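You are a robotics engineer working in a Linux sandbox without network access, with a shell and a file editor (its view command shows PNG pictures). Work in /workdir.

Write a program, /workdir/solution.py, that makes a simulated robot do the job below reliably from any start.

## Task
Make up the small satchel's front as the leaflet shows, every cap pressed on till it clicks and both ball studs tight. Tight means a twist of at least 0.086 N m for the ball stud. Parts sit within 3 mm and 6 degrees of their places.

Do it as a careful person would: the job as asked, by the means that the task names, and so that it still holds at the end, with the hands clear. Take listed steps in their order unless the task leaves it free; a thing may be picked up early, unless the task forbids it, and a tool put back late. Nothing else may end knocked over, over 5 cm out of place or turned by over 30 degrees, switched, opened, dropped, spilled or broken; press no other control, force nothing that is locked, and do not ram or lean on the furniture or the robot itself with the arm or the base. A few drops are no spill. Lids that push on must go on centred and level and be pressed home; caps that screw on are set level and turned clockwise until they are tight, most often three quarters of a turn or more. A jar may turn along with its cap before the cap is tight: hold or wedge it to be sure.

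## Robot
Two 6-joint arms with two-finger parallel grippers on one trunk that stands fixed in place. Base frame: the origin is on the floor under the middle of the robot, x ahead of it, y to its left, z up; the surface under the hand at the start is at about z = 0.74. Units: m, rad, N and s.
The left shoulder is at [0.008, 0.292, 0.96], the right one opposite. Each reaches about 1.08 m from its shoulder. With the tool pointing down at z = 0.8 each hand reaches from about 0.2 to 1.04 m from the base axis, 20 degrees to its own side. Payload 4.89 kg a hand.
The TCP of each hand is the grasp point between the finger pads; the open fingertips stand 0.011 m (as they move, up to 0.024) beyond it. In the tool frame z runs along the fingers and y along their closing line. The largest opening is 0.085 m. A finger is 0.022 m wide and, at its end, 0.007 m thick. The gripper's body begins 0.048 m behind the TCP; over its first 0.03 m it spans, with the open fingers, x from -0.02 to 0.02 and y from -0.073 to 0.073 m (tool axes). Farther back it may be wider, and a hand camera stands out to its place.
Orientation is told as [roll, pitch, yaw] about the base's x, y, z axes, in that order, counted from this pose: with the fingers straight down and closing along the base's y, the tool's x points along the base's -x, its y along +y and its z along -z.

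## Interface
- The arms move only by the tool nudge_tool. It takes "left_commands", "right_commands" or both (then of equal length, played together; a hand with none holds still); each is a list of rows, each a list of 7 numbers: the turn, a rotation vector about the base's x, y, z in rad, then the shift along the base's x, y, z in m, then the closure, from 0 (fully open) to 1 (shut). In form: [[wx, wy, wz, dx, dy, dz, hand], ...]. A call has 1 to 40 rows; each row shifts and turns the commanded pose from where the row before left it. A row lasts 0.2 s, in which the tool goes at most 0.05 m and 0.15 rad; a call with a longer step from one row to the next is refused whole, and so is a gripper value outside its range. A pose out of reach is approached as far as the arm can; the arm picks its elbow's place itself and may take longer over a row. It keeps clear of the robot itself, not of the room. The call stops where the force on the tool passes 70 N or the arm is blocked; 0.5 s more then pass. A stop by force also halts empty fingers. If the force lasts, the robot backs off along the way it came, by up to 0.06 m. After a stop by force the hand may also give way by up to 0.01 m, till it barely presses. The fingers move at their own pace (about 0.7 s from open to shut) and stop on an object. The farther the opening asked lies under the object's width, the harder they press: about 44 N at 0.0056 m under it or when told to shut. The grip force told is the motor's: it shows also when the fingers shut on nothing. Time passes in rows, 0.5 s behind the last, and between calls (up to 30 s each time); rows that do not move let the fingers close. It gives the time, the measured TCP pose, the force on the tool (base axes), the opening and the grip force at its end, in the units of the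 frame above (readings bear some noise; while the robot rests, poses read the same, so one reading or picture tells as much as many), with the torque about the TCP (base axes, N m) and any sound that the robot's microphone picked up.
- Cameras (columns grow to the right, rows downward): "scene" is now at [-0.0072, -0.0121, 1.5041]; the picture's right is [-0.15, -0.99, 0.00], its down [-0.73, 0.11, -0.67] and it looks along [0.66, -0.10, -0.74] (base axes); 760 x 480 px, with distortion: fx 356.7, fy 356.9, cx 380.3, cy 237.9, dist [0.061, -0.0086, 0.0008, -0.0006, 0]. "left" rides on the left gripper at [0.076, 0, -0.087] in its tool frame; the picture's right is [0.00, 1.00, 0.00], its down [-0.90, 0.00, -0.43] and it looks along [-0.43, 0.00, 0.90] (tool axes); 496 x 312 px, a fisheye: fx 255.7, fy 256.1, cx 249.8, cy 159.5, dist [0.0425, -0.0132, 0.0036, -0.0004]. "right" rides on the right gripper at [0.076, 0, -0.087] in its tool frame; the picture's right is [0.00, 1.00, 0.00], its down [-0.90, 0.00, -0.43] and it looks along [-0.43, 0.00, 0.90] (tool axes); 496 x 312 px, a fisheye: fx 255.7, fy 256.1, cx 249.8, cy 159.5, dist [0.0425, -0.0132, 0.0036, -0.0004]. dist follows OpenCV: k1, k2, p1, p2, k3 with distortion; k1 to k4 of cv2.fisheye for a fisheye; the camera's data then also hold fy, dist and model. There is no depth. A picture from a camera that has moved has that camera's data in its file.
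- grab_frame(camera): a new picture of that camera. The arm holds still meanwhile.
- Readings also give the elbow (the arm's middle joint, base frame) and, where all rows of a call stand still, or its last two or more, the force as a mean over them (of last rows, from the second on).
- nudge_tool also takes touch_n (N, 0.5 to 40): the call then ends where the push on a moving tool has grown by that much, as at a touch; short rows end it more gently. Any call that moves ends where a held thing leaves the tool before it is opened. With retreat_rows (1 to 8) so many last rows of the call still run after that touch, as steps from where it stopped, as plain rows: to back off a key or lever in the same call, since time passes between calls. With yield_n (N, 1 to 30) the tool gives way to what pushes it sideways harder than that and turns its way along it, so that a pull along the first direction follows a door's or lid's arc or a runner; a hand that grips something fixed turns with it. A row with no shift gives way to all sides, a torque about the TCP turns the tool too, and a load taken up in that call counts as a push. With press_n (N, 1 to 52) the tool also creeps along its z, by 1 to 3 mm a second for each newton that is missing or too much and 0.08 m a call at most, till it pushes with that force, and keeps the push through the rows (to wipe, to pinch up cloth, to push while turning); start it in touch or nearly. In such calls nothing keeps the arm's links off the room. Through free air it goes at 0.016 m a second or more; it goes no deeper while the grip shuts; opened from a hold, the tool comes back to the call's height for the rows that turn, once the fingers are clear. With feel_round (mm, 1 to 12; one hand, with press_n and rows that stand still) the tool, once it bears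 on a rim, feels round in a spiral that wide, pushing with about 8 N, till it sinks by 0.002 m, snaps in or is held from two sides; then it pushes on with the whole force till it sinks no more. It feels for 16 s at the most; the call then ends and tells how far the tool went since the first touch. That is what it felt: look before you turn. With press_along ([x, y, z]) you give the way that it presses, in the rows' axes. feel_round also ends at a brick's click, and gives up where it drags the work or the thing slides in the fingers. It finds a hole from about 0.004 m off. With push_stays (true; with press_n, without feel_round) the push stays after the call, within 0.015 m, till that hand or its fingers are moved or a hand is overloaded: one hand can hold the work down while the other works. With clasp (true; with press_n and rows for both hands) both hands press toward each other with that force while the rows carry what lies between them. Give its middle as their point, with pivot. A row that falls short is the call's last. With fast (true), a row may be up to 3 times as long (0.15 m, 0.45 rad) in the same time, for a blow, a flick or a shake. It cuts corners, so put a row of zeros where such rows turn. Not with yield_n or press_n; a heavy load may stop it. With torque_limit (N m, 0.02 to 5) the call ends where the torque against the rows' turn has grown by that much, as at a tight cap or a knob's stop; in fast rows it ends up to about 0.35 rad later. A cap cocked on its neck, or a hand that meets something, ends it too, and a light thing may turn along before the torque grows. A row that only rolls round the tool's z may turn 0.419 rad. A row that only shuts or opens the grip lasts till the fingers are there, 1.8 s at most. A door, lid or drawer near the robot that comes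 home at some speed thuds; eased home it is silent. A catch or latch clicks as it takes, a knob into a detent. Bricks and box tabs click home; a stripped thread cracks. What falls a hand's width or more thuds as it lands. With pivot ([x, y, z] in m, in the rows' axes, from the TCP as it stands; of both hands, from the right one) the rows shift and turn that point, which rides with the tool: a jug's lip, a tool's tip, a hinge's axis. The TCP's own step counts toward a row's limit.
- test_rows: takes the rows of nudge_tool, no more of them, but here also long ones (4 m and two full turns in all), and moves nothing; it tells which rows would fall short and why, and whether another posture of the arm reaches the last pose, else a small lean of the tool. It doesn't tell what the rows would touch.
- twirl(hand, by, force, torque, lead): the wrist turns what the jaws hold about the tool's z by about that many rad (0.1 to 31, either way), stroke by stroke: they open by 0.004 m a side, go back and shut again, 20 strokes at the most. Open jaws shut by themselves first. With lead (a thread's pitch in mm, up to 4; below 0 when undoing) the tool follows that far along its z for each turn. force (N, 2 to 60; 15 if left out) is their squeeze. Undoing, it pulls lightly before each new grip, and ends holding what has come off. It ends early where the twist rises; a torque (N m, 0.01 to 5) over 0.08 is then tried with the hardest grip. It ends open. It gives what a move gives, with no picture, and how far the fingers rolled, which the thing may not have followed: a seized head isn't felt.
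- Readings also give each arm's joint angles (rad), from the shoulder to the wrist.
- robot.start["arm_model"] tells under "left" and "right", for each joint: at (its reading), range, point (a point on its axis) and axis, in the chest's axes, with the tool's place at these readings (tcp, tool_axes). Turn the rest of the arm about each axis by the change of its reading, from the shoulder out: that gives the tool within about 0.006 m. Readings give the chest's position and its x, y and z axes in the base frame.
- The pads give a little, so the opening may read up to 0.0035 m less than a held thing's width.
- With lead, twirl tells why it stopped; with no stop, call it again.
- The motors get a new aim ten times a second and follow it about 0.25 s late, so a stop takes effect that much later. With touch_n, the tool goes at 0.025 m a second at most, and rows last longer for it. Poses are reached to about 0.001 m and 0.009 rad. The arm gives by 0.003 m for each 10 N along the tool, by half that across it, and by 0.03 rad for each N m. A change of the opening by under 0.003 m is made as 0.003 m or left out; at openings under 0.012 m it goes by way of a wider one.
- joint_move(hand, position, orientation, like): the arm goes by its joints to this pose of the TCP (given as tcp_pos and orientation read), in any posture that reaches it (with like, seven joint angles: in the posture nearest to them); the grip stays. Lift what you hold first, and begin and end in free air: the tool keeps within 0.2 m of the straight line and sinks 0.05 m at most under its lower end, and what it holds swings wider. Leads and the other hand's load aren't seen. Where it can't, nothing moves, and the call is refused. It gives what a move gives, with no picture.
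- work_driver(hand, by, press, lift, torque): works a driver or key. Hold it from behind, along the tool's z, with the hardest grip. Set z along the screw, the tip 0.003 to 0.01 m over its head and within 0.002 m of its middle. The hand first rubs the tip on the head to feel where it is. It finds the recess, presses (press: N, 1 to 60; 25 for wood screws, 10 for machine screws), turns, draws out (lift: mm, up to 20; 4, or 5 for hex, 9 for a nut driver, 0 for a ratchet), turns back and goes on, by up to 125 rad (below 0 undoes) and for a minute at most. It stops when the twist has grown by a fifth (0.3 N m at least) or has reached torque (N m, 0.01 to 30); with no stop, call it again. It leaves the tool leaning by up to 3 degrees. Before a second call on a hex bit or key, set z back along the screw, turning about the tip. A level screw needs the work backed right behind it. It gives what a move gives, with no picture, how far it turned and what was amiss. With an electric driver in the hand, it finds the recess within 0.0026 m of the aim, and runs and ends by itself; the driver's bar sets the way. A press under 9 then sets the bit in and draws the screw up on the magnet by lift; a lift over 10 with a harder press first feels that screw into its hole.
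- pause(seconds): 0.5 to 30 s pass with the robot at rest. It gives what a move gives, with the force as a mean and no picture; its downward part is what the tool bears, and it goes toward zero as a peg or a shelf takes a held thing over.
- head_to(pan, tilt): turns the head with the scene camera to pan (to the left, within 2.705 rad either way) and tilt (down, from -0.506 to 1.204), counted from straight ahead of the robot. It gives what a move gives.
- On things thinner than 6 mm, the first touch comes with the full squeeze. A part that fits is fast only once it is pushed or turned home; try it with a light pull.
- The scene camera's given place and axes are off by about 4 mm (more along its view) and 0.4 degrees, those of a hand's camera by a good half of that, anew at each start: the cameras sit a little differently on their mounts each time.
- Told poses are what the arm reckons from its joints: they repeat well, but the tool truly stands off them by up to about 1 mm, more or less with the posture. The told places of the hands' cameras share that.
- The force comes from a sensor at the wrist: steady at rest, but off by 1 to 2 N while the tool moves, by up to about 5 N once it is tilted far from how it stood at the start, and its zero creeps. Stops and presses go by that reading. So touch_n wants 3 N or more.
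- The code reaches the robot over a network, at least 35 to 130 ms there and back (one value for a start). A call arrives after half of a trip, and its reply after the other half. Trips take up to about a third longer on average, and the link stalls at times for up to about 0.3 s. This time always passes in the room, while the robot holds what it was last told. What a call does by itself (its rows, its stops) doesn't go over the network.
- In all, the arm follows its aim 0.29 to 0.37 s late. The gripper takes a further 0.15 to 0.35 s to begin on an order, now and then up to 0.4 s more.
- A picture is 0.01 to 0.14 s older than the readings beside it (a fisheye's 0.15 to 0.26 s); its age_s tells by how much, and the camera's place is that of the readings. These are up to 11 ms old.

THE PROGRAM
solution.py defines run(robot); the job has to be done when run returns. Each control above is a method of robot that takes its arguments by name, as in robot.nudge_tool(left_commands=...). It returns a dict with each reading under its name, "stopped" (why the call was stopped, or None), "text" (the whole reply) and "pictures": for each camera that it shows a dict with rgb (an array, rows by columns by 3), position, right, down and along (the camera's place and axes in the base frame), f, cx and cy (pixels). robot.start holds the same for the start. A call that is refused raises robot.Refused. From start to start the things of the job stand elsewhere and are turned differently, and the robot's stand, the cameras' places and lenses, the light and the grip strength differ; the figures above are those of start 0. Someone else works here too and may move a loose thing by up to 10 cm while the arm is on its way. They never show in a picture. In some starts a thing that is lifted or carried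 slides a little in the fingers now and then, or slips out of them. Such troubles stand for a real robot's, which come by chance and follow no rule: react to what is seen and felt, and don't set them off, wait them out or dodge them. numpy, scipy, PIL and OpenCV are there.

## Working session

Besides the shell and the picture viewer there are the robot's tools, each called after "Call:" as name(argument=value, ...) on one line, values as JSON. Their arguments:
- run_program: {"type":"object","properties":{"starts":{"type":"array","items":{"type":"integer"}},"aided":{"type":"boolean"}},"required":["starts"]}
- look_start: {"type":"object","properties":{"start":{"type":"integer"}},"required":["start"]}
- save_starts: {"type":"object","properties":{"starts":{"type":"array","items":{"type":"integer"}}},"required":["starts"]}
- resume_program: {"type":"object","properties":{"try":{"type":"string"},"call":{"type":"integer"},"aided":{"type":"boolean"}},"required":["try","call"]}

Start 0 reads:
time: 0.0
left_tcp_pos: [0.648, 0.0367, 0.9988]
left_orientation: [0.0, -0.002, 0.0]
left_contact_force: [0.0, 0.0, 0.0]
left_moment: [0.0, 0.0, 0.0]
left_finger_gap: 0.0851
left_grasp_force: 0.0
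left_joint angles: [0.386, 0.51, 0.0, 1.295, 1.805, 1.571, 0.386]
left_elbow: [0.2491, 0.3363, 1.3312]
right_tcp_pos: [0.3427, -0.4441, 0.9943]
right_orientation: [-0.003, -0.002, 0.0]
right_contact_force: [0.0, 0.0, 0.0]
right_moment: [0.0, 0.0, 0.0]
right_finger_gap: 0.0851
right_grasp_force: 0.2
right_joint angles: [-0.574, -0.585, 0.0, 2.356, 1.775, 1.573, -0.576]
right_elbow: [-0.1329, -0.287, 1.3139]
chest position: [-0.0001, -0.0, 0.9599]
chest axes: [[1.0, -0.0002, 0.0], [0.0002, 1.0, 0.0], [0.0, 0.0, 1.0]]
head pan, tilt: [-0.152, 0.836]
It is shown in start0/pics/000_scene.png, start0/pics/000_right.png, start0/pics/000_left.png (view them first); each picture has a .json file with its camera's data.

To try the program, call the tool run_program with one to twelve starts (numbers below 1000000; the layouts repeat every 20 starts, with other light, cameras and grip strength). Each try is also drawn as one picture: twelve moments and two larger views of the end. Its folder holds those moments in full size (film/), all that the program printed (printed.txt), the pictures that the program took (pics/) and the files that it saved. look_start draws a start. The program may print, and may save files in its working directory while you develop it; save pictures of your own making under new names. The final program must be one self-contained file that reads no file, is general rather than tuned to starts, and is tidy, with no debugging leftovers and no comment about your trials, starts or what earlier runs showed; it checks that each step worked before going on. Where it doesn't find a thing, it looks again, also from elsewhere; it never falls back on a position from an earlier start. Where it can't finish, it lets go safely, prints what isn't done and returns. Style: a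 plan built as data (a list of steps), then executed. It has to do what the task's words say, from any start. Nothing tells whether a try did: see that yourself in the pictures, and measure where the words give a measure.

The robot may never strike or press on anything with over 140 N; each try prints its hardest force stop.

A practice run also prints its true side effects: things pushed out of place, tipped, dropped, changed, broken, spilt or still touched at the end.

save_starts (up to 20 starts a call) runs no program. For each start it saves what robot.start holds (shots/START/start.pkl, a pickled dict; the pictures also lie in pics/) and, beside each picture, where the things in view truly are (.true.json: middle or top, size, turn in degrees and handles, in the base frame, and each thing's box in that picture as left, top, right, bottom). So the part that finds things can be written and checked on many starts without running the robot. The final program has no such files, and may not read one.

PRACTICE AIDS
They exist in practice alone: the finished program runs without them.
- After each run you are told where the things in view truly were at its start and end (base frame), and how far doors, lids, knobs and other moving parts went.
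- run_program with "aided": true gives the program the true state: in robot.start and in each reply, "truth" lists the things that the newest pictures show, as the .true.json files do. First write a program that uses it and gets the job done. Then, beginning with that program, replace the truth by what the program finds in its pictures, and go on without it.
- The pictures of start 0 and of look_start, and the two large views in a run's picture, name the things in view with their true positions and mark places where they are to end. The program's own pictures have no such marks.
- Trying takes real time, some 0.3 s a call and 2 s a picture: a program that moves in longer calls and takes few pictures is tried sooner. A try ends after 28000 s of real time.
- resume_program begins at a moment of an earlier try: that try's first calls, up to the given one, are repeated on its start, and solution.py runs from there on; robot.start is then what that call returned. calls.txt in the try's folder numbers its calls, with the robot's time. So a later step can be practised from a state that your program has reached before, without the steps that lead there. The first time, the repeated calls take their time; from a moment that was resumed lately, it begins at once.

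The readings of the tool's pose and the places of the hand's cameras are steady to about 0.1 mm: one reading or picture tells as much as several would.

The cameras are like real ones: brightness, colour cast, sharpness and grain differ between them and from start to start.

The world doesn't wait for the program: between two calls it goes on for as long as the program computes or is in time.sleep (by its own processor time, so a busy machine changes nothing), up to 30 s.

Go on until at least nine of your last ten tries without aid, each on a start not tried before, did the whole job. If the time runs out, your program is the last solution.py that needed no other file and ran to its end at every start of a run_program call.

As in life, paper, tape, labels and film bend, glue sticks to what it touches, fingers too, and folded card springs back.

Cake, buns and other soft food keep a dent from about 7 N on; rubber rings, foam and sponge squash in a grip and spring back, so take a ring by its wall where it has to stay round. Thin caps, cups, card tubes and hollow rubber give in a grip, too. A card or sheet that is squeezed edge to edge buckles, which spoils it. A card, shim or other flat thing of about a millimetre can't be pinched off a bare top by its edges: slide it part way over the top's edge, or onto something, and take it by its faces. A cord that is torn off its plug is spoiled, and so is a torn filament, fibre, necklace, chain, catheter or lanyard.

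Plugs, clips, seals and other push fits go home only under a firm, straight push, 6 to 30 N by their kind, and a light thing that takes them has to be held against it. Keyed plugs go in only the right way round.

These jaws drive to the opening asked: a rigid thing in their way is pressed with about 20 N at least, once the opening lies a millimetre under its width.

```bash
cd /workdir; ls -laR . | head -50; cat start0/pics/*.json; nproc; python3 --version
```

```text
.:
total 16
drwxr-xr-x  4 agent agent 4096 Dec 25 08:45 .
drwxr-xr-x 22 root  root  4096 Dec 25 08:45 ..
drwxr-xr-x  2 agent agent 4096 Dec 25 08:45 pics
drwxr-xr-x  3 agent agent 4096 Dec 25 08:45 start0

./pics:
total 8
drwxr-xr-x 2 agent agent 4096 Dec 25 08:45 .
drwxr-xr-x 4 agent agent 4096 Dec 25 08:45 ..

./start0:
total 12
drwxr-xr-x 3 agent agent 4096 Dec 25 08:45 .
drwxr-xr-x 4 agent agent 4096 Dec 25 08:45 ..
drwxr-xr-x 2 agent agent 4096 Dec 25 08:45 pics

./start0/pics:
total 996
drwxr-xr-x 2 agent agent   4096 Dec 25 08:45 .
drwxr-xr-x 3 agent agent   4096 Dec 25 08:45 ..
-rw-r--r-- 1 agent agent    272 Jan  1  1970 000_left.json
-rw-r--r-- 1 agent agent 254767 Jan  1  1970 000_left.png
-rw-r--r-- 1 agent agent    273 Jan  1  1970 000_right.json
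-rw-r--r-- 1 agent agent 246633 Jan  1  1970 000_right.png
-rw-r--r-- 1 agent agent    278 Jan  1  1970 000_scene.json
-rw-r--r-- 1 agent agent 490249 Jan  1  1970 000_scene.png
{"position": [0.5725, 0.037, 1.0849], "right": [0.0008, 1.0, 0.0001], "down": [0.9025, -0.0008, 0.4307], "along": [0.4307, -0.0003, -0.9025], "f": 255.7, "cx": 249.8, "cy": 159.5, "fy": 256.1, "dist": [0.0425, -0.0132, 0.0036, -0.0004], "model": "fisheye", "age_s": 0.224}{"position": [0.268, -0.4438, 1.0821], "right": [-0.0005, 1.0, -0.0025], "down": [0.9024, 0.0015, 0.4307], "along": [0.4307, -0.002, -0.9024], "f": 255.7, "cx": 249.8, "cy": 159.5, "fy": 256.1, "dist": [0.0425, -0.0132, 0.0036, -0.0004], "model": "fisheye", "age_s": 0.249}{"position": [-0.0072, -0.0121, 1.5041], "right": [-0.1513, -0.9885, 0.0], "down": [-0.7332, 0.1122, -0.6707], "along": [0.663, -0.1015, -0.7417], "f": 356.7, "cx": 380.3, "cy": 237.9, "fy": 356.9, "dist": [0.061, -0.0086, 0.0008, -0.0006, 0], "model": "radial", "age_s": 0.033}2
Python 3.13.15
```

View /workdir/start0/pics/000_scene.png

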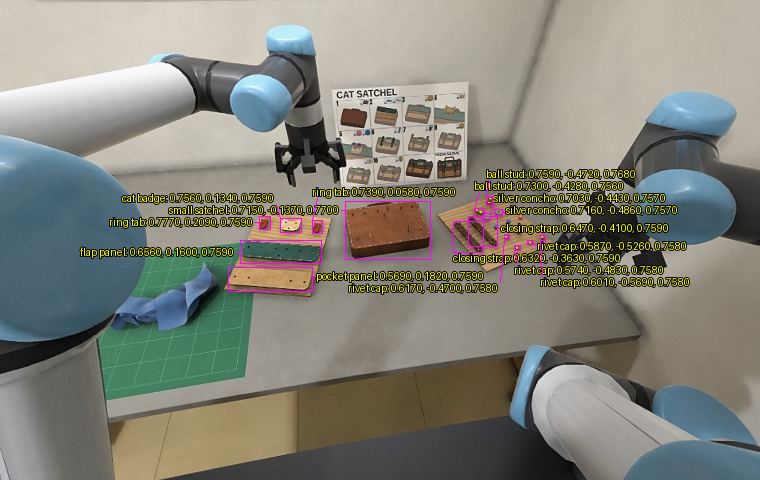

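View /workdir/start0/pics/000_left.png

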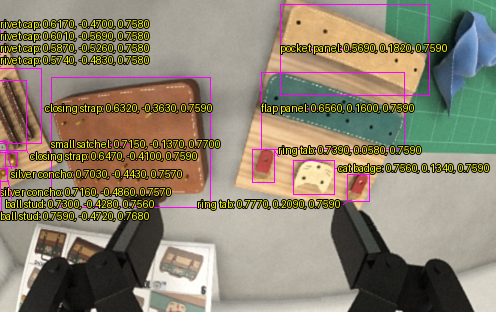

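View /workdir/start0/pics/000_right.png

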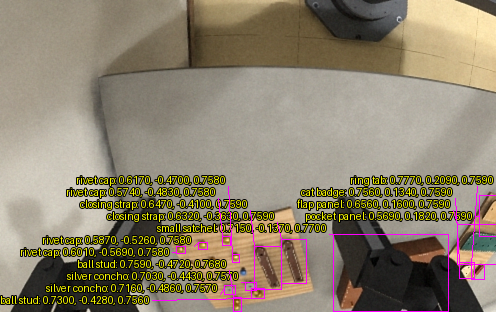

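Call:
save_starts(starts=[0,1,2,3,4,5,6,7,8,9,10,11,12,13,14,15,16,17,18,19])

```text
shots/0: start.pkl, pics/000_scene.true.json, pics/000_right.true.json, pics/000_left.true.json
shots/1: start.pkl, pics/000_scene.true.json, pics/000_right.true.json, pics/000_left.true.json
shots/2: start.pkl, pics/000_scene.true.json, pics/000_right.true.json, pics/000_left.true.json
shots/3: start.pkl, pics/000_scene.true.json, pics/000_right.true.json, pics/000_left.true.json
shots/4: start.pkl, pics/000_scene.true.json, pics/000_right.true.json, pics/000_left.true.json
shots/5: start.pkl, pics/000_scene.true.json, pics/000_right.true.json, pics/000_left.true.json
shots/6: start.pkl, pics/000_scene.true.json, pics/000_right.true.json, pics/000_left.true.json
shots/7: start.pkl, pics/000_scene.true.json, pics/000_right.true.json, pics/000_left.true.json
shots/8: start.pkl, pics/000_scene.true.json, pics/000_right.true.json, pics/000_left.true.json
shots/9: start.pkl, pics/000_scene.true.json, pics/000_right.true.json, pics/000_left.true.json
shots/10: start.pkl, pics/000_scene.true.json, pics/000_right.true.json, pics/000_left.true.json
shots/11: start.pkl, pics/000_scene.true.json, pics/000_right.true.json, pics/000_left.true.json
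shots/12: start.pkl, pics/000_scene.true.json, pics/000_right.true.json, pics/000_left.true.json
shots/13: start.pkl, pics/000_scene.true.json, pics/000_right.true.json, pics/000_left.true.json
shots/14: start.pkl, pics/000_scene.true.json, pics/000_right.true.json, pics/000_left.true.json
shots/15: start.pkl, pics/000_scene.true.json, pics/000_right.true.json, pics/000_left.true.json
shots/16: start.pkl, pics/000_scene.true.json, pics/000_right.true.json, pics/000_left.true.json
shots/17: start.pkl, pics/000_scene.true.json, pics/000_right.true.json, pics/000_left.true.json
shots/18: start.pkl, pics/000_scene.true.json, pics/000_right.true.json, pics/000_left.true.json
shots/19: start.pkl, pics/000_scene.true.json, pics/000_right.true.json, pics/000_left.true.json
```

```bash
cd /workdir; ls shots/0 shots/0/pics; python3 -c "
import json
for t in json.load(open('shots/0/pics/000_scene.true.json')): print(t)
"; python3 -c "
import pickle
d=pickle.load(open('shots/0/start.pkl','rb'))
for k,v in d.items():
    if k=='pictures':
        for c,p in v.items(): print(c,{a:(b if a!='rgb' else b.shape) for a,b in p.items()})
    else: print(k,v)
"; pip list 2>/dev/null; free -g
```

```text
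shots/0:
pics
start.pkl

shots/0/pics:
000_left.json
000_left.png
000_left.true.json
000_right.json
000_right.png
000_right.true.json
000_scene.json
000_scene.png
000_scene.true.json
time_s
things
stopped None
text time: 0.0
left_tcp_pos: [0.648, 0.0367, 0.9988]
left_orientation: [0.0, -0.002, 0.0]
left_contact_force: [0.0, 0.0, 0.0]
left_moment: [0.0, 0.0, 0.0]
left_finger_gap: 0.0851
left_grasp_force: 0.0
left_joint angles: [0.386, 0.51, 0.0, 1.295, 1.805, 1.571, 0.386]
left_elbow: [0.2491, 0.3363, 1.3312]
right_tcp_pos: [0.3427, -0.4441, 0.9943]
right_orientation: [-0.003, -0.002, 0.0]
right_contact_force: [0.0, 0.0, 0.0]
right_moment: [0.0, 0.0, 0.0]
right_finger_gap: 0.0851
right_grasp_force: 0.2
right_joint angles: [-0.574, -0.585, 0.0, 2.356, 1.775, 1.573, -0.576]
right_elbow: [-0.1329, -0.287, 1.3139]
chest position: [-0.0001, -0.0, 0.9599]
chest axes: [[1.0, -0.0002, 0.0], [0.0002, 1.0, 0.0], [0.0, 0.0, 1.0]]
head pan, tilt: [-0.152, 0.836]
time 0.0
left_tcp_pos [0.648, 0.0367, 0.9988]
left_orientation [0.0, -0.002, 0.0]
left_contact_force [0.0, 0.0, 0.0]
left_moment [0.0, 0.0, 0.0]
left_finger_gap 0.0851
left_grasp_force 0.0
left_joint angles [0.386, 0.51, 0.0, 1.295, 1.805, 1.571, 0.386]
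left_elbow [0.2491, 0.3363, 1.3312]
right_tcp_pos [0.3427, -0.4441, 0.9943]
right_orientation [-0.003, -0.002, 0.0]
right_contact_force [0.0, 0.0, 0.0]
right_moment [0.0, 0.0, 0.0]
right_finger_gap 0.0851
right_grasp_force 0.2
right_joint angles [-0.574, -0.585, 0.0, 2.356, 1.775, 1.573, -0.576]
right_elbow [-0.1329, -0.287, 1.3139]
chest position [-0.0001, -0.0, 0.9599]
chest axes [[1.0, -0.0002, 0.0], [0.0002, 1.0, 0.0], [0.0, 0.0, 1.0]]
head pan, tilt [-0.152, 0.836]
scene {'position': array([-0.0072, -0.0121,  1.5041]), 'right': array([-0.1513, -0.9885,  0.    ]), 'down': array([-0.7332,  0.1122, -0.6707]), 'along': array([ 0.663 , -0.1015, -0.7417]), 'f': 356.7, 'cx': 380.3, 'cy': 237.9, 'fy': 356.9, 'dist': array([ 0.061 , -0.0086,  0.0008, -0.0006,  0.    ]), 'model': 'radial', 'age_s': 0.033, 'rgb': (480, 760, 3)}
right {'position': array([ 0.268 , -0.4438,  1.0821]), 'right': array([-5.0e-04,  1.0e+00, -2.5e-03]), 'down': array([0.9024, 0.0015, 0.4307]), 'along': array([ 0.4307, -0.002 , -0.9024]), 'f': 255.7, 'cx': 249.8, 'cy': 159.5, 'fy': 256.1, 'dist': array([ 0.0425, -0.0132,  0.0036, -0.0004]), 'model': 'fisheye', 'age_s': 0.249, 'rgb': (312, 496, 3)}
left {'position': array([0.5725, 0.037 , 1.0849]), 'right': array([8.e-04, 1.e+00, 1.e-04]), 'down': array([ 9.025e-01, -8.000e-04,  4.307e-01]), 'along': array([ 4.307e-01, -3.000e-04, -9.025e-01]), 'f': 255.7, 'cx': 249.8, 'cy': 159.5, 'fy': 256.1, 'dist': array([ 0.0425, -0.0132,  0.0036, -0.0004]), 'model': 'fisheye', 'age_s': 0.224, 'rgb': (312, 496, 3)}
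arm_model {'left': {'at': [0.38537, 0.50894, 0.0, 1.29434, 1.8045, 1.57045, 0.38502], 'range': [[-2.96706, 2.96706], [-1.65806, 1.95477], [0.0, 0.0], [0.03491, 2.86234], [-1.15192, 4.76475], [-2.96706, 2.96706], [-3.05433, 3.05433]], 'point': [[0.06, 0.42, 0.0], [0.0081, 0.2921, 0.0], [0.0081, 0.2921, 0.0], [0.2493, 0.3357, 0.3711], [0.6028, 0.1923, 0.2808], [0.555, 0.0746, 0.2808], [0.6478, 0.037, 0.1809]], 'axis': [[0.0, 0.0, -1.0], [0.3758, 0.9267, 0.0], [0.0, 0.0, 0.0], [0.3758, 0.9267, 0.0], [-0.3758, -0.9267, 0.0], [0.9267, -0.3758, 0.0012], [-0.0009, 0.0008, 1.0]], 'slides': [False, False, False, False, False, False, False], 'tcp': [0.6479, 0.0368, 0.0388], 'tool_axes': [[-1.0, 0.0003, -0.0009], [0.0003, 1.0, -0.0008], [0.0009, -0.0008, -1.0]]}, 'right': {'at': [-0.57474, -0.58451, 0.0, 2.35602, 1.77448, 1.57289, -0.57561], 'range': [[-2.96706, 2.96706], [-1.65806, 1.95477], [0.0, 0.0], [0.03491, 2.86234], [-1.15192, 4.76475], [-2.96706, 2.96706], [-3.05433, 3.05433]], 'point': [[0.06, -0.42, 0.0], [0.135, -0.3042, 0.0], [0.135, -0.3042, 0.0], [-0.133, -0.2867, 0.3545], [0.1894, -0.4955, 0.2763], [0.2584, -0.3889, 0.2763], [0.3425, -0.4436, 0.1765]], 'axis': [[0.0, 0.0, 1.0], [0.5436, 0.8393, 0.0], [0.0, 0.0, 0.0], [0.5436, 0.8393, 0.0], [-0.5436, -0.8393, 0.0], [-0.8393, 0.5436, -0.0028], [0.0013, -0.0033, -1.0]], 'slides': [False, False, False, False, False, False, False], 'tcp': [0.3427, -0.444, 0.0345], 'tool_axes': [[-1.0, -0.0008, -0.0013], [-0.0008, 1.0, -0.0033], [0.0013, -0.0033, -1.0]]}}
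               total        used        free      shared  buff/cache   available
Mem:               3           0           3           0           0           3
Swap:              0           0           0
```

```bash
cd /workdir; python3 -c "
import json
for s in range(20):
  d=json.load(open(f'shots/{s}/pics/000_scene.true.json'))
  if s<2:
    for t in d['things']: print(t)
  print()
"; python3 -c "
import cv2,numpy,scipy,PIL;print(cv2.__version__,numpy.__version__,scipy.__version__,PIL.__version__)"; python3 -c "import torch" ; python3 -c "import sklearn"; python3 -c "import matplotlib"; python3 -c "import numba"; which gcc g++ cc
python3 -c "
import cv2,numpy as np,pickle
for k in range(5):
  ims=[pickle.load(open(f'shots/{s}/start.pkl','rb'))['scene']['rgb'][:,:,::-1] for s in range(k*4,k*4+4)]
  cv2.imwrite(f'pics/m{k}.png',np.vstack([np.hstack(ims[:2]),np.hstack(ims[2:])]))
"
```

```text
{'name': 'small satchel', 'centre': [0.715, -0.137, 0.77], 'size': [0.222, 0.19, 0.06], 'yaw': -87.0, 'tilt': 0, 'foot_top_z': [0.74, 0.8], 'box': [345, 201, 430, 259]}
{'name': 'pocket panel', 'centre': [0.569, 0.182, 0.759], 'size': [0.204, 0.054, 0.004], 'yaw': -104.0, 'tilt': 0, 'foot_top_z': [0.757, 0.761], 'box': [228, 267, 312, 291]}
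{'name': 'flap panel', 'centre': [0.656, 0.16, 0.759], 'size': [0.21, 0.056, 0.004], 'yaw': -104.0, 'tilt': 0, 'foot_top_z': [0.757, 0.761], 'box': [240, 240, 321, 263]}
{'name': 'cat badge', 'centre': [0.756, 0.134, 0.759], 'size': [0.054, 0.049, 0.004], 'yaw': -104.0, 'tilt': 0, 'foot_top_z': [0.757, 0.761], 'box': [280, 218, 301, 232]}
{'name': 'closing strap', 'centre': [0.632, -0.363, 0.759], 'size': [0.019, 0.123, 0.004], 'yaw': -73.0, 'tilt': 0, 'foot_top_z': [0.757, 0.761], 'box': [453, 221, 483, 252]}
{'name': 'ring tab', 'centre': [0.777, 0.209, 0.759], 'size': [0.027, 0.052, 0.004], 'yaw': -104.0, 'tilt': 0, 'foot_top_z': [0.757, 0.761], 'box': [259, 216, 270, 229]}
{'name': 'silver concho', 'centre': [0.703, -0.443, 0.757], 'size': [0.022, 0.022, 0.004], 'yaw': -73.0, 'tilt': 0, 'foot_top_z': [0.755, 0.759], 'box': [483, 213, 490, 220]}
{'name': 'closing strap', 'centre': [0.647, -0.41, 0.759], 'size': [0.019, 0.123, 0.004], 'yaw': -73.0, 'tilt': 0, 'foot_top_z': [0.757, 0.761], 'box': [468, 216, 497, 246]}
{'name': 'ring tab', 'centre': [0.739, 0.058, 0.759], 'size': [0.027, 0.052, 0.004], 'yaw': -104.0, 'tilt': 0, 'foot_top_z': [0.757, 0.761], 'box': [312, 220, 322, 233]}
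{'name': 'silver concho', 'centre': [0.716, -0.486, 0.757], 'size': [0.022, 0.022, 0.004], 'yaw': -73.0, 'tilt': 0, 'foot_top_z': [0.755, 0.759], 'box': [495, 209, 502, 215]}
{'name': 'ball stud', 'centre': [0.73, -0.428, 0.756], 'size': [0.017, 0.017, 0.026], 'yaw': -52.0, 'tilt': 87, 'foot_top_z': [0.745, 0.768], 'box': [474, 208, 484, 216]}
{'name': 'ball stud', 'centre': [0.759, -0.472, 0.768], 'size': [0.017, 0.017, 0.026], 'yaw': -73.0, 'tilt': 0, 'foot_top_z': [0.755, 0.781], 'box': [486, 196, 493, 205]}
{'name': 'rivet cap', 'centre': [0.574, -0.483, 0.758], 'size': [0.014, 0.014, 0.007], 'yaw': -73.0, 'tilt': 0, 'foot_top_z': [0.755, 0.762], 'box': [514, 245, 520, 250]}
{'name': 'rivet cap', 'centre': [0.587, -0.526, 0.758], 'size': [0.014, 0.014, 0.007], 'yaw': -73.0, 'tilt': 0, 'foot_top_z': [0.755, 0.762], 'box': [527, 240, 533, 244]}
{'name': 'rivet cap', 'centre': [0.601, -0.569, 0.758], 'size': [0.014, 0.014, 0.007], 'yaw': -73.0, 'tilt': 0, 'foot_top_z': [0.755, 0.762], 'box': [540, 235, 545, 240]}
{'name': 'rivet cap', 'centre': [0.617, -0.47, 0.758], 'size': [0.014, 0.014, 0.007], 'yaw': -73.0, 'tilt': 0, 'foot_top_z': [0.755, 0.762], 'box': [504, 234, 509, 239]}

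{'name': 'small satchel', 'centre': [0.658, -0.05, 0.77], 'size': [0.222, 0.19, 0.06], 'yaw': 168.0, 'tilt': 0, 'foot_top_z': [0.74, 0.8], 'box': [326, 202, 396, 270]}
{'name': 'pocket panel', 'centre': [0.575, 0.201, 0.759], 'size': [0.204, 0.054, 0.004], 'yaw': -81.0, 'tilt': 0, 'foot_top_z': [0.757, 0.761], 'box': [234, 251, 314, 283]}
{'name': 'flap panel', 'centre': [0.664, 0.215, 0.759], 'size': [0.21, 0.056, 0.004], 'yaw': -81.0, 'tilt': 0, 'foot_top_z': [0.757, 0.761], 'box': [233, 228, 310, 256]}
{'name': 'cat badge', 'centre': [0.765, 0.231, 0.759], 'size': [0.054, 0.049, 0.004], 'yaw': -81.0, 'tilt': 0, 'foot_top_z': [0.757, 0.761], 'box': [260, 210, 279, 224]}
{'name': 'closing strap', 'centre': [0.683, -0.261, 0.759], 'size': [0.019, 0.123, 0.004], 'yaw': -70.0, 'tilt': 0, 'foot_top_z': [0.757, 0.761], 'box': [420, 209, 445, 237]}
{'name': 'ring tab', 'centre': [0.756, 0.308, 0.759], 'size': [0.027, 0.052, 0.004], 'yaw': -81.0, 'tilt': 0, 'foot_top_z': [0.757, 0.761], 'box': [238, 216, 247, 228]}
{'name': 'silver concho', 'centre': [0.757, -0.337, 0.757], 'size': [0.022, 0.022, 0.004], 'yaw': -70.0, 'tilt': 0, 'foot_top_z': [0.755, 0.759], 'box': [447, 201, 454, 208]}
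{'name': 'closing strap', 'centre': [0.7, -0.307, 0.759], 'size': [0.019, 0.123, 0.004], 'yaw': -70.0, 'tilt': 0, 'foot_top_z': [0.757, 0.761], 'box': [433, 205, 459, 232]}
{'name': 'ring tab', 'centre': [0.78, 0.154, 0.759], 'size': [0.027, 0.052, 0.004], 'yaw': -81.0, 'tilt': 0, 'foot_top_z': [0.757, 0.761], 'box': [290, 206, 299, 218]}
{'name': 'silver concho', 'centre': [0.772, -0.379, 0.757], 'size': [0.022, 0.022, 0.004], 'yaw': -70.0, 'tilt': 0, 'foot_top_z': [0.755, 0.759], 'box': [459, 197, 466, 203]}
{'name': 'ball stud', 'centre': [0.809, -0.303, 0.756], 'size': [0.017, 0.017, 0.026], 'yaw': -3.0, 'tilt': 87, 'foot_top_z': [0.744, 0.768], 'box': [433, 192, 441, 197]}
{'name': 'ball stud', 'centre': [0.826, -0.379, 0.756], 'size': [0.017, 0.017, 0.026], 'yaw': -4.0, 'tilt': 87, 'foot_top_z': [0.744, 0.768], 'box': [453, 187, 462, 192]}
{'name': 'rivet cap', 'centre': [0.63, -0.384, 0.758], 'size': [0.014, 0.014, 0.007], 'yaw': -70.0, 'tilt': 0, 'foot_top_z': [0.755, 0.762], 'box': [475, 230, 481, 235]}
{'name': 'rivet cap', 'centre': [0.646, -0.426, 0.758], 'size': [0.014, 0.014, 0.007], 'yaw': -70.0, 'tilt': 0, 'foot_top_z': [0.755, 0.762]}
{'name': 'rivet cap', 'centre': [0.661, -0.468, 0.758], 'size': [0.014, 0.014, 0.007], 'yaw': -70.0, 'tilt': 0, 'foot_top_z': [0.755, 0.762]}
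{'name': 'rivet cap', 'centre': [0.672, -0.368, 0.758], 'size': [0.014, 0.014, 0.007], 'yaw': -70.0, 'tilt': 0, 'foot_top_z': [0.755, 0.762]}



















4.12.0 2.3.5 1.16.1 12.3.0Traceback (most recent call last):
  File "<string>", line 1, in <module>
    import torch
ModuleNotFoundError: No module named 'torch'
Traceback (most recent call last):
  File "<string>", line 1, in <module>
    import sklearn
ModuleNotFoundError: No module named 'sklearn'
Traceback (most recent call last):
  File "<string>", line 1, in <module>
    import matplotlib
ModuleNotFoundError: No module named 'matplotlib'
Traceback (most recent call last):
  File "<string>", line 1, in <module>
    import numba
ModuleNotFoundError: No module named 'numba'
which: no gcc in (/usr/local/sbin:/usr/local/bin:/usr/sbin:/usr/bin:/sbin:/bin)
which: no g++ in (/usr/local/sbin:/usr/local/bin:/usr/sbin:/usr/bin:/sbin:/bin)
which: no cc in (/usr/local/sbin:/usr/local/bin:/usr/sbin:/usr/bin:/sbin:/bin)
Traceback (most recent call last):
  File "<string>", line 4, in <module>
    ims=[pickle.load(open(f'shots/{s}/start.pkl','rb'))['scene']['rgb'][:,:,::-1] for s in range(k*4,k*4+4)]
         ~~~~~~~~~~~~~~~~~~~~~~~~~~~~~~~~~~~~~~~~~~~~~~^^^^^^^^^
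KeyError: 'scene'
```

View /workdir/pics/m0.png

```text
The path /workdir/pics/m0.png does not exist. Please provide a valid path.
```

```bash
cd /workdir; python3 -c "
import cv2,numpy as np,pickle
for k in range(5):
  ims=[pickle.load(open(f'shots/{s}/start.pkl','rb'))['pictures']['scene']['rgb'][:,:,::-1] for s in range(k*4,k*4+4)]
  cv2.imwrite(f'pics/m{k}.png',np.vstack([np.hstack(ims[:2]),np.hstack(ims[2:])]))
"
python3 -c "
import json,pickle
for s in range(20):
  d=json.load(open(f'shots/{s}/pics/000_scene.true.json'))
  st=pickle.load(open(f'shots/{s}/start.pkl','rb'))
  print(s,st['left_tcp_pos'],st['right_tcp_pos'],st['head pan, tilt'],st['chest position'], st['left_orientation'],st['right_orientation'])
  for t in d['things']:
    if t['name'] in('small satchel','flap panel','ball stud') or t['name'] not in ('pocket panel','cat badge','closing strap','ring tab','silver concho','rivet cap'): print('   ',t['name'],t['centre'],t['size'],t['yaw'],t['tilt'])
  print('    n',len(d['things']))
"
```

```text
0 [0.648, 0.0367, 0.9988] [0.3427, -0.4441, 0.9943] [-0.152, 0.836] [-0.0001, -0.0, 0.9599] [0.0, -0.002, 0.0] [-0.003, -0.002, 0.0]
    small satchel [0.715, -0.137, 0.77] [0.222, 0.19, 0.06] -87.0 0
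    flap panel [0.656, 0.16, 0.759] [0.21, 0.056, 0.004] -104.0 0
    ball stud [0.73, -0.428, 0.756] [0.017, 0.017, 0.026] -52.0 87
    ball stud [0.759, -0.472, 0.768] [0.017, 0.017, 0.026] -73.0 0
    n 16
1 [0.5496, 0.111, 1.0097] [0.4446, -0.3415, 1.0768] [-0.12, 0.846] [-0.0, -0.0001, 0.9599] [0.0, 0.0, 0.0] [0.0, 0.0, 0.0]
    small satchel [0.658, -0.05, 0.77] [0.222, 0.19, 0.06] 168.0 0
    flap panel [0.664, 0.215, 0.759] [0.21, 0.056, 0.004] -81.0 0
    ball stud [0.809, -0.303, 0.756] [0.017, 0.017, 0.026] -3.0 87
    ball stud [0.826, -0.379, 0.756] [0.017, 0.017, 0.026] -4.0 87
    n 16
2 [0.6211, 0.0974, 1.0414] [0.555, -0.4457, 1.0879] [-0.04, 0.84] [0.0, -0.0, 0.96] [0.0, 0.0, 0.0] [0.0, 0.002, 0.0]
    small satchel [0.667, -0.069, 0.77] [0.222, 0.19, 0.06] 0.0 0
    flap panel [0.666, 0.198, 0.759] [0.21, 0.056, 0.004] -79.0 0
    ball stud [0.719, -0.337, 0.768] [0.017, 0.017, 0.026] -89.0 0
    ball stud [0.781, -0.397, 0.748] [0.017, 0.017, 0.026] -16.0 87
    n 16
3 [0.6437, 0.1248, 1.0097] [0.4449, -0.3416, 1.092] [-0.058, 0.859] [-0.0001, 0.0, 0.9601] [0.0, 0.0, 0.0] [0.0, -0.002, -0.001]
    small satchel [0.681, -0.038, 0.77] [0.222, 0.19, 0.06] -88.0 0
    flap panel [0.616, 0.241, 0.759] [0.21, 0.056, 0.004] -102.0 0
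    ball stud [0.659, -0.378, 0.768] [0.017, 0.017, 0.026] -115.0 0
    ball stud [0.641, -0.419, 0.768] [0.017, 0.017, 0.026] -115.0 0
    n 16
4 [0.5572, -0.0592, 1.0532] [0.415, -0.4907, 1.0899] [-0.183, 0.845] [0.0, -0.0001, 0.9597] [0.0, 0.0, 0.0] [0.0, 0.0, 0.0]
    small satchel [0.634, -0.148, 0.77] [0.222, 0.19, 0.06] -95.0 0
    flap panel [0.708, 0.126, 0.759] [0.21, 0.056, 0.004] -95.0 0
    ball stud [0.734, -0.453, 0.768] [0.017, 0.017, 0.026] -104.0 0
    ball stud [0.723, -0.496, 0.768] [0.017, 0.017, 0.026] -104.0 0
    n 16
5 [0.5548, 0.0795, 1.0295] [0.4841, -0.3558, 1.0316] [-0.211, 0.675] [-0.0002, -0.0001, 0.9598] [0.0, 0.0, 0.0] [-0.002, -0.002, 0.002]
    small satchel [0.638, -0.036, 0.77] [0.222, 0.19, 0.06] -92.0 0
    flap panel [0.682, 0.247, 0.759] [0.21, 0.056, 0.004] -84.0 0
    ball stud [0.795, -0.354, 0.756] [0.017, 0.017, 0.026] -69.0 87
    ball stud [0.805, -0.383, 0.768] [0.017, 0.017, 0.026] -79.0 0
    n 16
6 [0.4682, -0.0749, 1.0854] [0.3841, -0.4803, 1.0865] [-0.202, 0.859] [-0.0001, -0.0, 0.96] [0.0, 0.0, 0.0] [0.0, 0.0, 0.0]
    small satchel [0.635, -0.145, 0.77] [0.222, 0.19, 0.06] -99.0 0
    flap panel [0.647, 0.149, 0.759] [0.21, 0.056, 0.004] -106.0 0
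    ball stud [0.663, -0.418, 0.768] [0.017, 0.017, 0.026] -66.0 0
    ball stud [0.7, -0.466, 0.756] [0.017, 0.017, 0.026] -156.0 89
    n 16
7 [0.602, 0.0765, 1.0146] [0.4185, -0.373, 1.0137] [0.01, 0.84] [-0.0001, 0.0001, 0.96] [0.0, 0.0, 0.0] [0.002, -0.007, 0.005]
    small satchel [0.72, -0.034, 0.77] [0.222, 0.19, 0.06] -90.0 0
    flap panel [0.638, 0.232, 0.759] [0.21, 0.056, 0.004] -99.0 0
    ball stud [0.811, -0.347, 0.756] [0.017, 0.017, 0.026] 83.0 87
    ball stud [0.798, -0.402, 0.768] [0.017, 0.017, 0.026] -92.0 0
    n 16
8 [0.5525, 0.0932, 1.0195] [0.4847, -0.4018, 1.0473] [-0.084, 0.894] [-0.0001, -0.0001, 0.96] [0.0, 0.0, 0.0] [-0.002, -0.002, -0.002]
    small satchel [0.596, -0.062, 0.77] [0.222, 0.19, 0.06] -90.0 0
    flap panel [0.562, 0.228, 0.759] [0.21, 0.056, 0.004] -74.0 0
    ball stud [0.723, -0.349, 0.768] [0.017, 0.017, 0.026] -96.0 0
    ball stud [0.718, -0.394, 0.768] [0.017, 0.017, 0.026] -96.0 0
    n 16
9 [0.6459, 0.0376, 0.9932] [0.418, -0.3743, 1.0907] [-0.007, 0.834] [0.0001, -0.0, 0.9601] [0.0, 0.0, 0.0] [0.0, -0.003, -0.002]
    small satchel [0.673, -0.038, 0.77] [0.222, 0.19, 0.06] -93.0 0
    flap panel [0.646, 0.248, 0.759] [0.21, 0.056, 0.004] -97.0 0
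    ball stud [0.815, -0.335, 0.756] [0.017, 0.017, 0.026] 117.0 89
    ball stud [0.831, -0.397, 0.768] [0.017, 0.017, 0.026] -90.0 0
    n 16
10 [0.5581, 0.0523, 1.0829] [0.4589, -0.3218, 1.0217] [-0.044, 0.84] [0.0001, 0.0001, 0.96] [0.002, 0.002, 0.002] [0.002, 0.0, 0.0]
    small satchel [0.653, -0.038, 0.77] [0.222, 0.19, 0.06] -91.0 0
    flap panel [0.648, 0.248, 0.759] [0.21, 0.056, 0.004] -83.0 0
    ball stud [0.781, -0.334, 0.768] [0.017, 0.017, 0.026] -103.0 0
    ball stud [0.771, -0.378, 0.768] [0.017, 0.017, 0.026] -103.0 0
    n 16
11 [0.5525, 0.0933, 0.9986] [0.5269, -0.3881, 1.0319] [-0.056, 0.787] [0.0001, 0.0002, 0.9598] [0.0, 0.0, 0.0] [-0.001, 0.0, 0.0]
    small satchel [0.743, -0.048, 0.77] [0.222, 0.19, 0.06] -96.0 0
    flap panel [0.741, 0.224, 0.759] [0.21, 0.056, 0.004] -88.0 0
    ball stud [0.824, -0.338, 0.756] [0.017, 0.017, 0.026] -171.0 87
    ball stud [0.841, -0.368, 0.756] [0.017, 0.017, 0.026] 65.0 87
    n 16
12 [0.5435, 0.1379, 1.0465] [0.4923, -0.4107, 0.994] [-0.059, 0.782] [-0.0001, 0.0, 0.9599] [0.0, 0.0, 0.002] [0.0, 0.002, 0.0]
    small satchel [0.713, -0.054, 0.77] [0.222, 0.19, 0.06] -88.0 0
    flap panel [0.719, 0.234, 0.759] [0.21, 0.056, 0.004] -73.0 0
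    ball stud [0.879, -0.331, 0.768] [0.017, 0.017, 0.026] -93.0 0
    ball stud [0.877, -0.376, 0.768] [0.017, 0.017, 0.026] -93.0 0
    n 16
13 [0.6433, 0.0652, 1.0164] [0.5288, -0.3924, 1.0888] [-0.129, 0.77] [-0.0, -0.0002, 0.9598] [0.0, 0.0, -0.002] [0.0, 0.0, -0.002]
    small satchel [0.76, -0.036, 0.77] [0.222, 0.19, 0.06] 1.0 0
    flap panel [0.805, 0.22, 0.759] [0.21, 0.056, 0.004] -86.0 0
    ball stud [0.84, -0.273, 0.756] [0.017, 0.017, 0.026] 118.0 87
    ball stud [0.864, -0.326, 0.756] [0.017, 0.017, 0.026] -155.0 87
    n 16
14 [0.5544, -0.082, 1.0182] [0.4301, -0.4598, 0.9981] [-0.22, 0.864] [0.0002, -0.0001, 0.9599] [0.0, 0.0, 0.0] [-0.002, 0.0, 0.0]
    small satchel [0.633, -0.155, 0.77] [0.222, 0.19, 0.06] -92.0 0
    flap panel [0.61, 0.115, 0.759] [0.21, 0.056, 0.004] -88.0 0
    ball stud [0.636, -0.473, 0.768] [0.017, 0.017, 0.026] -106.0 0
    ball stud [0.623, -0.516, 0.768] [0.017, 0.017, 0.026] -106.0 0
    n 16
15 [0.5836, 0.12, 1.0763] [0.5335, -0.3521, 1.0004] [0.002, 0.813] [-0.0001, -0.0001, 0.9602] [0.0, 0.002, 0.0] [0.0, 0.002, 0.0]
    small satchel [0.758, -0.042, 0.77] [0.222, 0.19, 0.06] -87.0 0
    flap panel [0.659, 0.232, 0.759] [0.21, 0.056, 0.004] -103.0 0
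    ball stud [0.797, -0.331, 0.768] [0.017, 0.017, 0.026] -88.0 0
    ball stud [0.799, -0.376, 0.768] [0.017, 0.017, 0.026] -88.0 0
    n 16
16 [0.5595, 0.0302, 1.0639] [0.4872, -0.4544, 1.0562] [-0.124, 0.791] [0.0, 0.0001, 0.9601] [0.0, 0.0, 0.0] [0.0, 0.0, 0.0]
    small satchel [0.737, -0.153, 0.77] [0.222, 0.19, 0.06] -94.0 0
    flap panel [0.731, 0.122, 0.759] [0.21, 0.056, 0.004] -79.0 0
    ball stud [0.815, -0.449, 0.768] [0.017, 0.017, 0.026] -82.0 0
    ball stud [0.798, -0.491, 0.756] [0.017, 0.017, 0.026] -134.0 87
    n 16
17 [0.5578, 0.0504, 1.0169] [0.4284, -0.3615, 1.0921] [-0.052, 0.782] [-0.0001, -0.0001, 0.96] [0.0, 0.0, 0.0] [0.0, -0.002, 0.0]
    small satchel [0.806, -0.052, 0.77] [0.222, 0.19, 0.06] -88.0 0
    flap panel [0.777, 0.231, 0.759] [0.21, 0.056, 0.004] -93.0 0
    ball stud [0.798, -0.36, 0.756] [0.017, 0.017, 0.026] -36.0 87
    ball stud [0.784, -0.42, 0.756] [0.017, 0.017, 0.026] 32.0 88
    n 16
18 [0.5596, -0.0308, 1.0232] [0.5293, -0.5082, 1.0877] [-0.258, 0.878] [0.0, -0.0, 0.9599] [0.0, 0.002, 0.002] [0.0, 0.0, -0.002]
    small satchel [0.605, -0.14, 0.77] [0.222, 0.19, 0.06] -10.0 0
    flap panel [0.579, 0.119, 0.759] [0.21, 0.056, 0.004] -92.0 0
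    ball stud [0.756, -0.432, 0.768] [0.017, 0.017, 0.026] -78.0 0
    ball stud [0.765, -0.476, 0.768] [0.017, 0.017, 0.026] -78.0 0
    n 16
19 [0.5548, 0.0779, 1.0818] [0.5319, -0.3423, 1.0249] [-0.012, 0.78] [-0.0, 0.0, 0.9599] [0.0, 0.0, 0.0] [0.0, -0.002, 0.0]
    small satchel [0.758, -0.047, 0.77] [0.222, 0.19, 0.06] -83.0 0
    flap panel [0.722, 0.244, 0.759] [0.21, 0.056, 0.004] -82.0 0
    ball stud [0.881, -0.314, 0.768] [0.017, 0.017, 0.026] -86.0 0
    ball stud [0.89, -0.341, 0.756] [0.017, 0.017, 0.026] 104.0 87
    n 16
```

View /workdir/pics/m0.png

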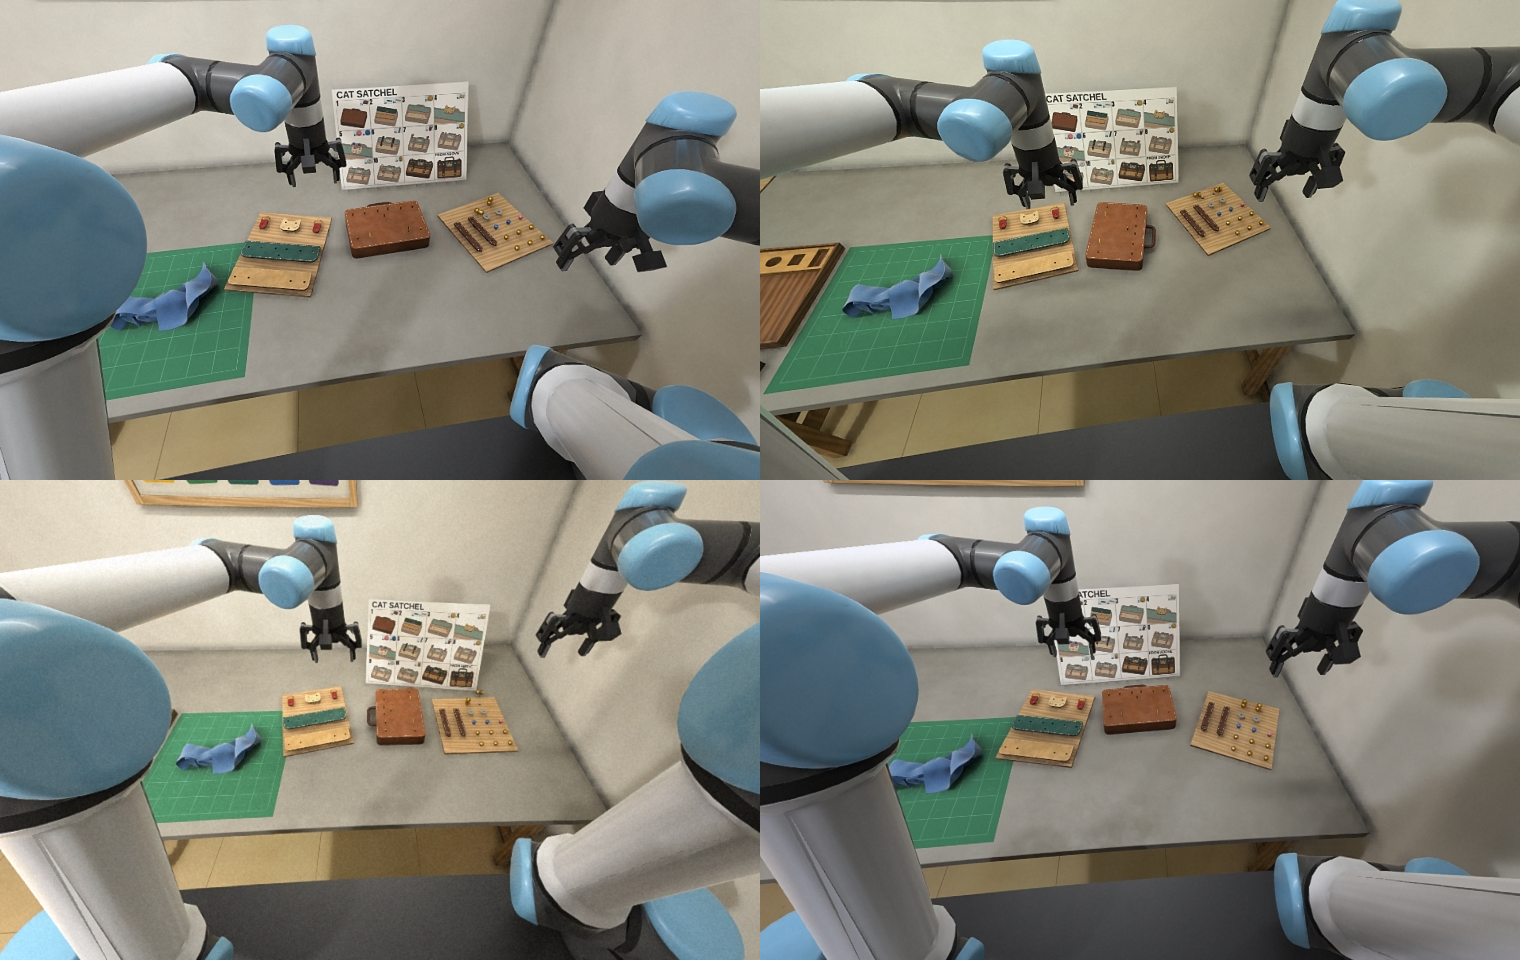

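View /workdir/pics/m3.png

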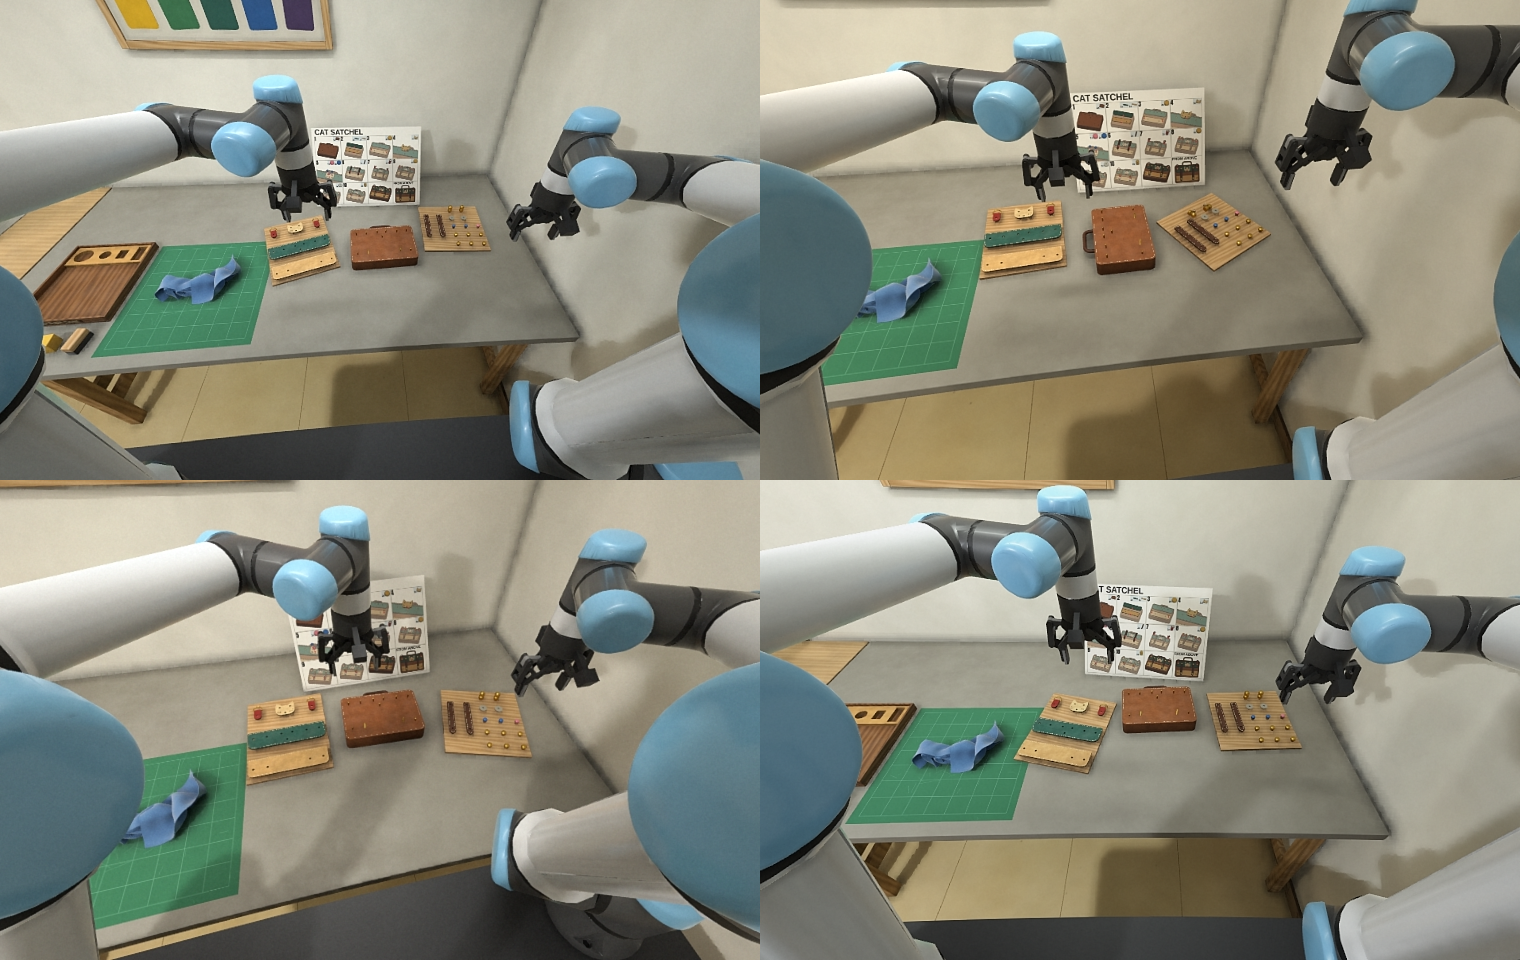

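Call:
look_start(start=2)

```text
time: 0.0
left_tcp_pos: [0.6211, 0.0974, 1.0414]
left_orientation: [0.0, 0.0, 0.0]
left_contact_force: [0.0, 0.0, 0.0]
left_moment: [0.0, 0.0, 0.0]
left_finger_gap: 0.0852
left_grasp_force: 0.0
left_joint angles: [0.312, 0.358, 0.0, 1.405, 1.763, 1.571, 0.312]
left_elbow: [0.1989, 0.3679, 1.358]
right_tcp_pos: [0.555, -0.4457, 1.0879]
right_orientation: [0.0, 0.002, 0.0]
right_contact_force: [0.0, 0.0, 0.0]
right_moment: [0.0, 0.0, 0.0]
right_finger_gap: 0.0852
right_grasp_force: 0.0
right_joint angles: [-0.325, -0.024, 0.0, 1.735, 1.709, 1.571, -0.325]
right_elbow: [0.0521, -0.4101, 1.3851]
chest position: [0.0, -0.0, 0.96]
chest axes: [[1.0, 0.0, 0.0], [0.0, 1.0, 0.0], [0.0, 0.0, 1.0]]
head pan, tilt: [-0.04, 0.84]
pictures: runs/002_start2/pics/000_scene.png, runs/002_start2/pics/000_right.png, runs/002_start2/pics/000_left.png
```

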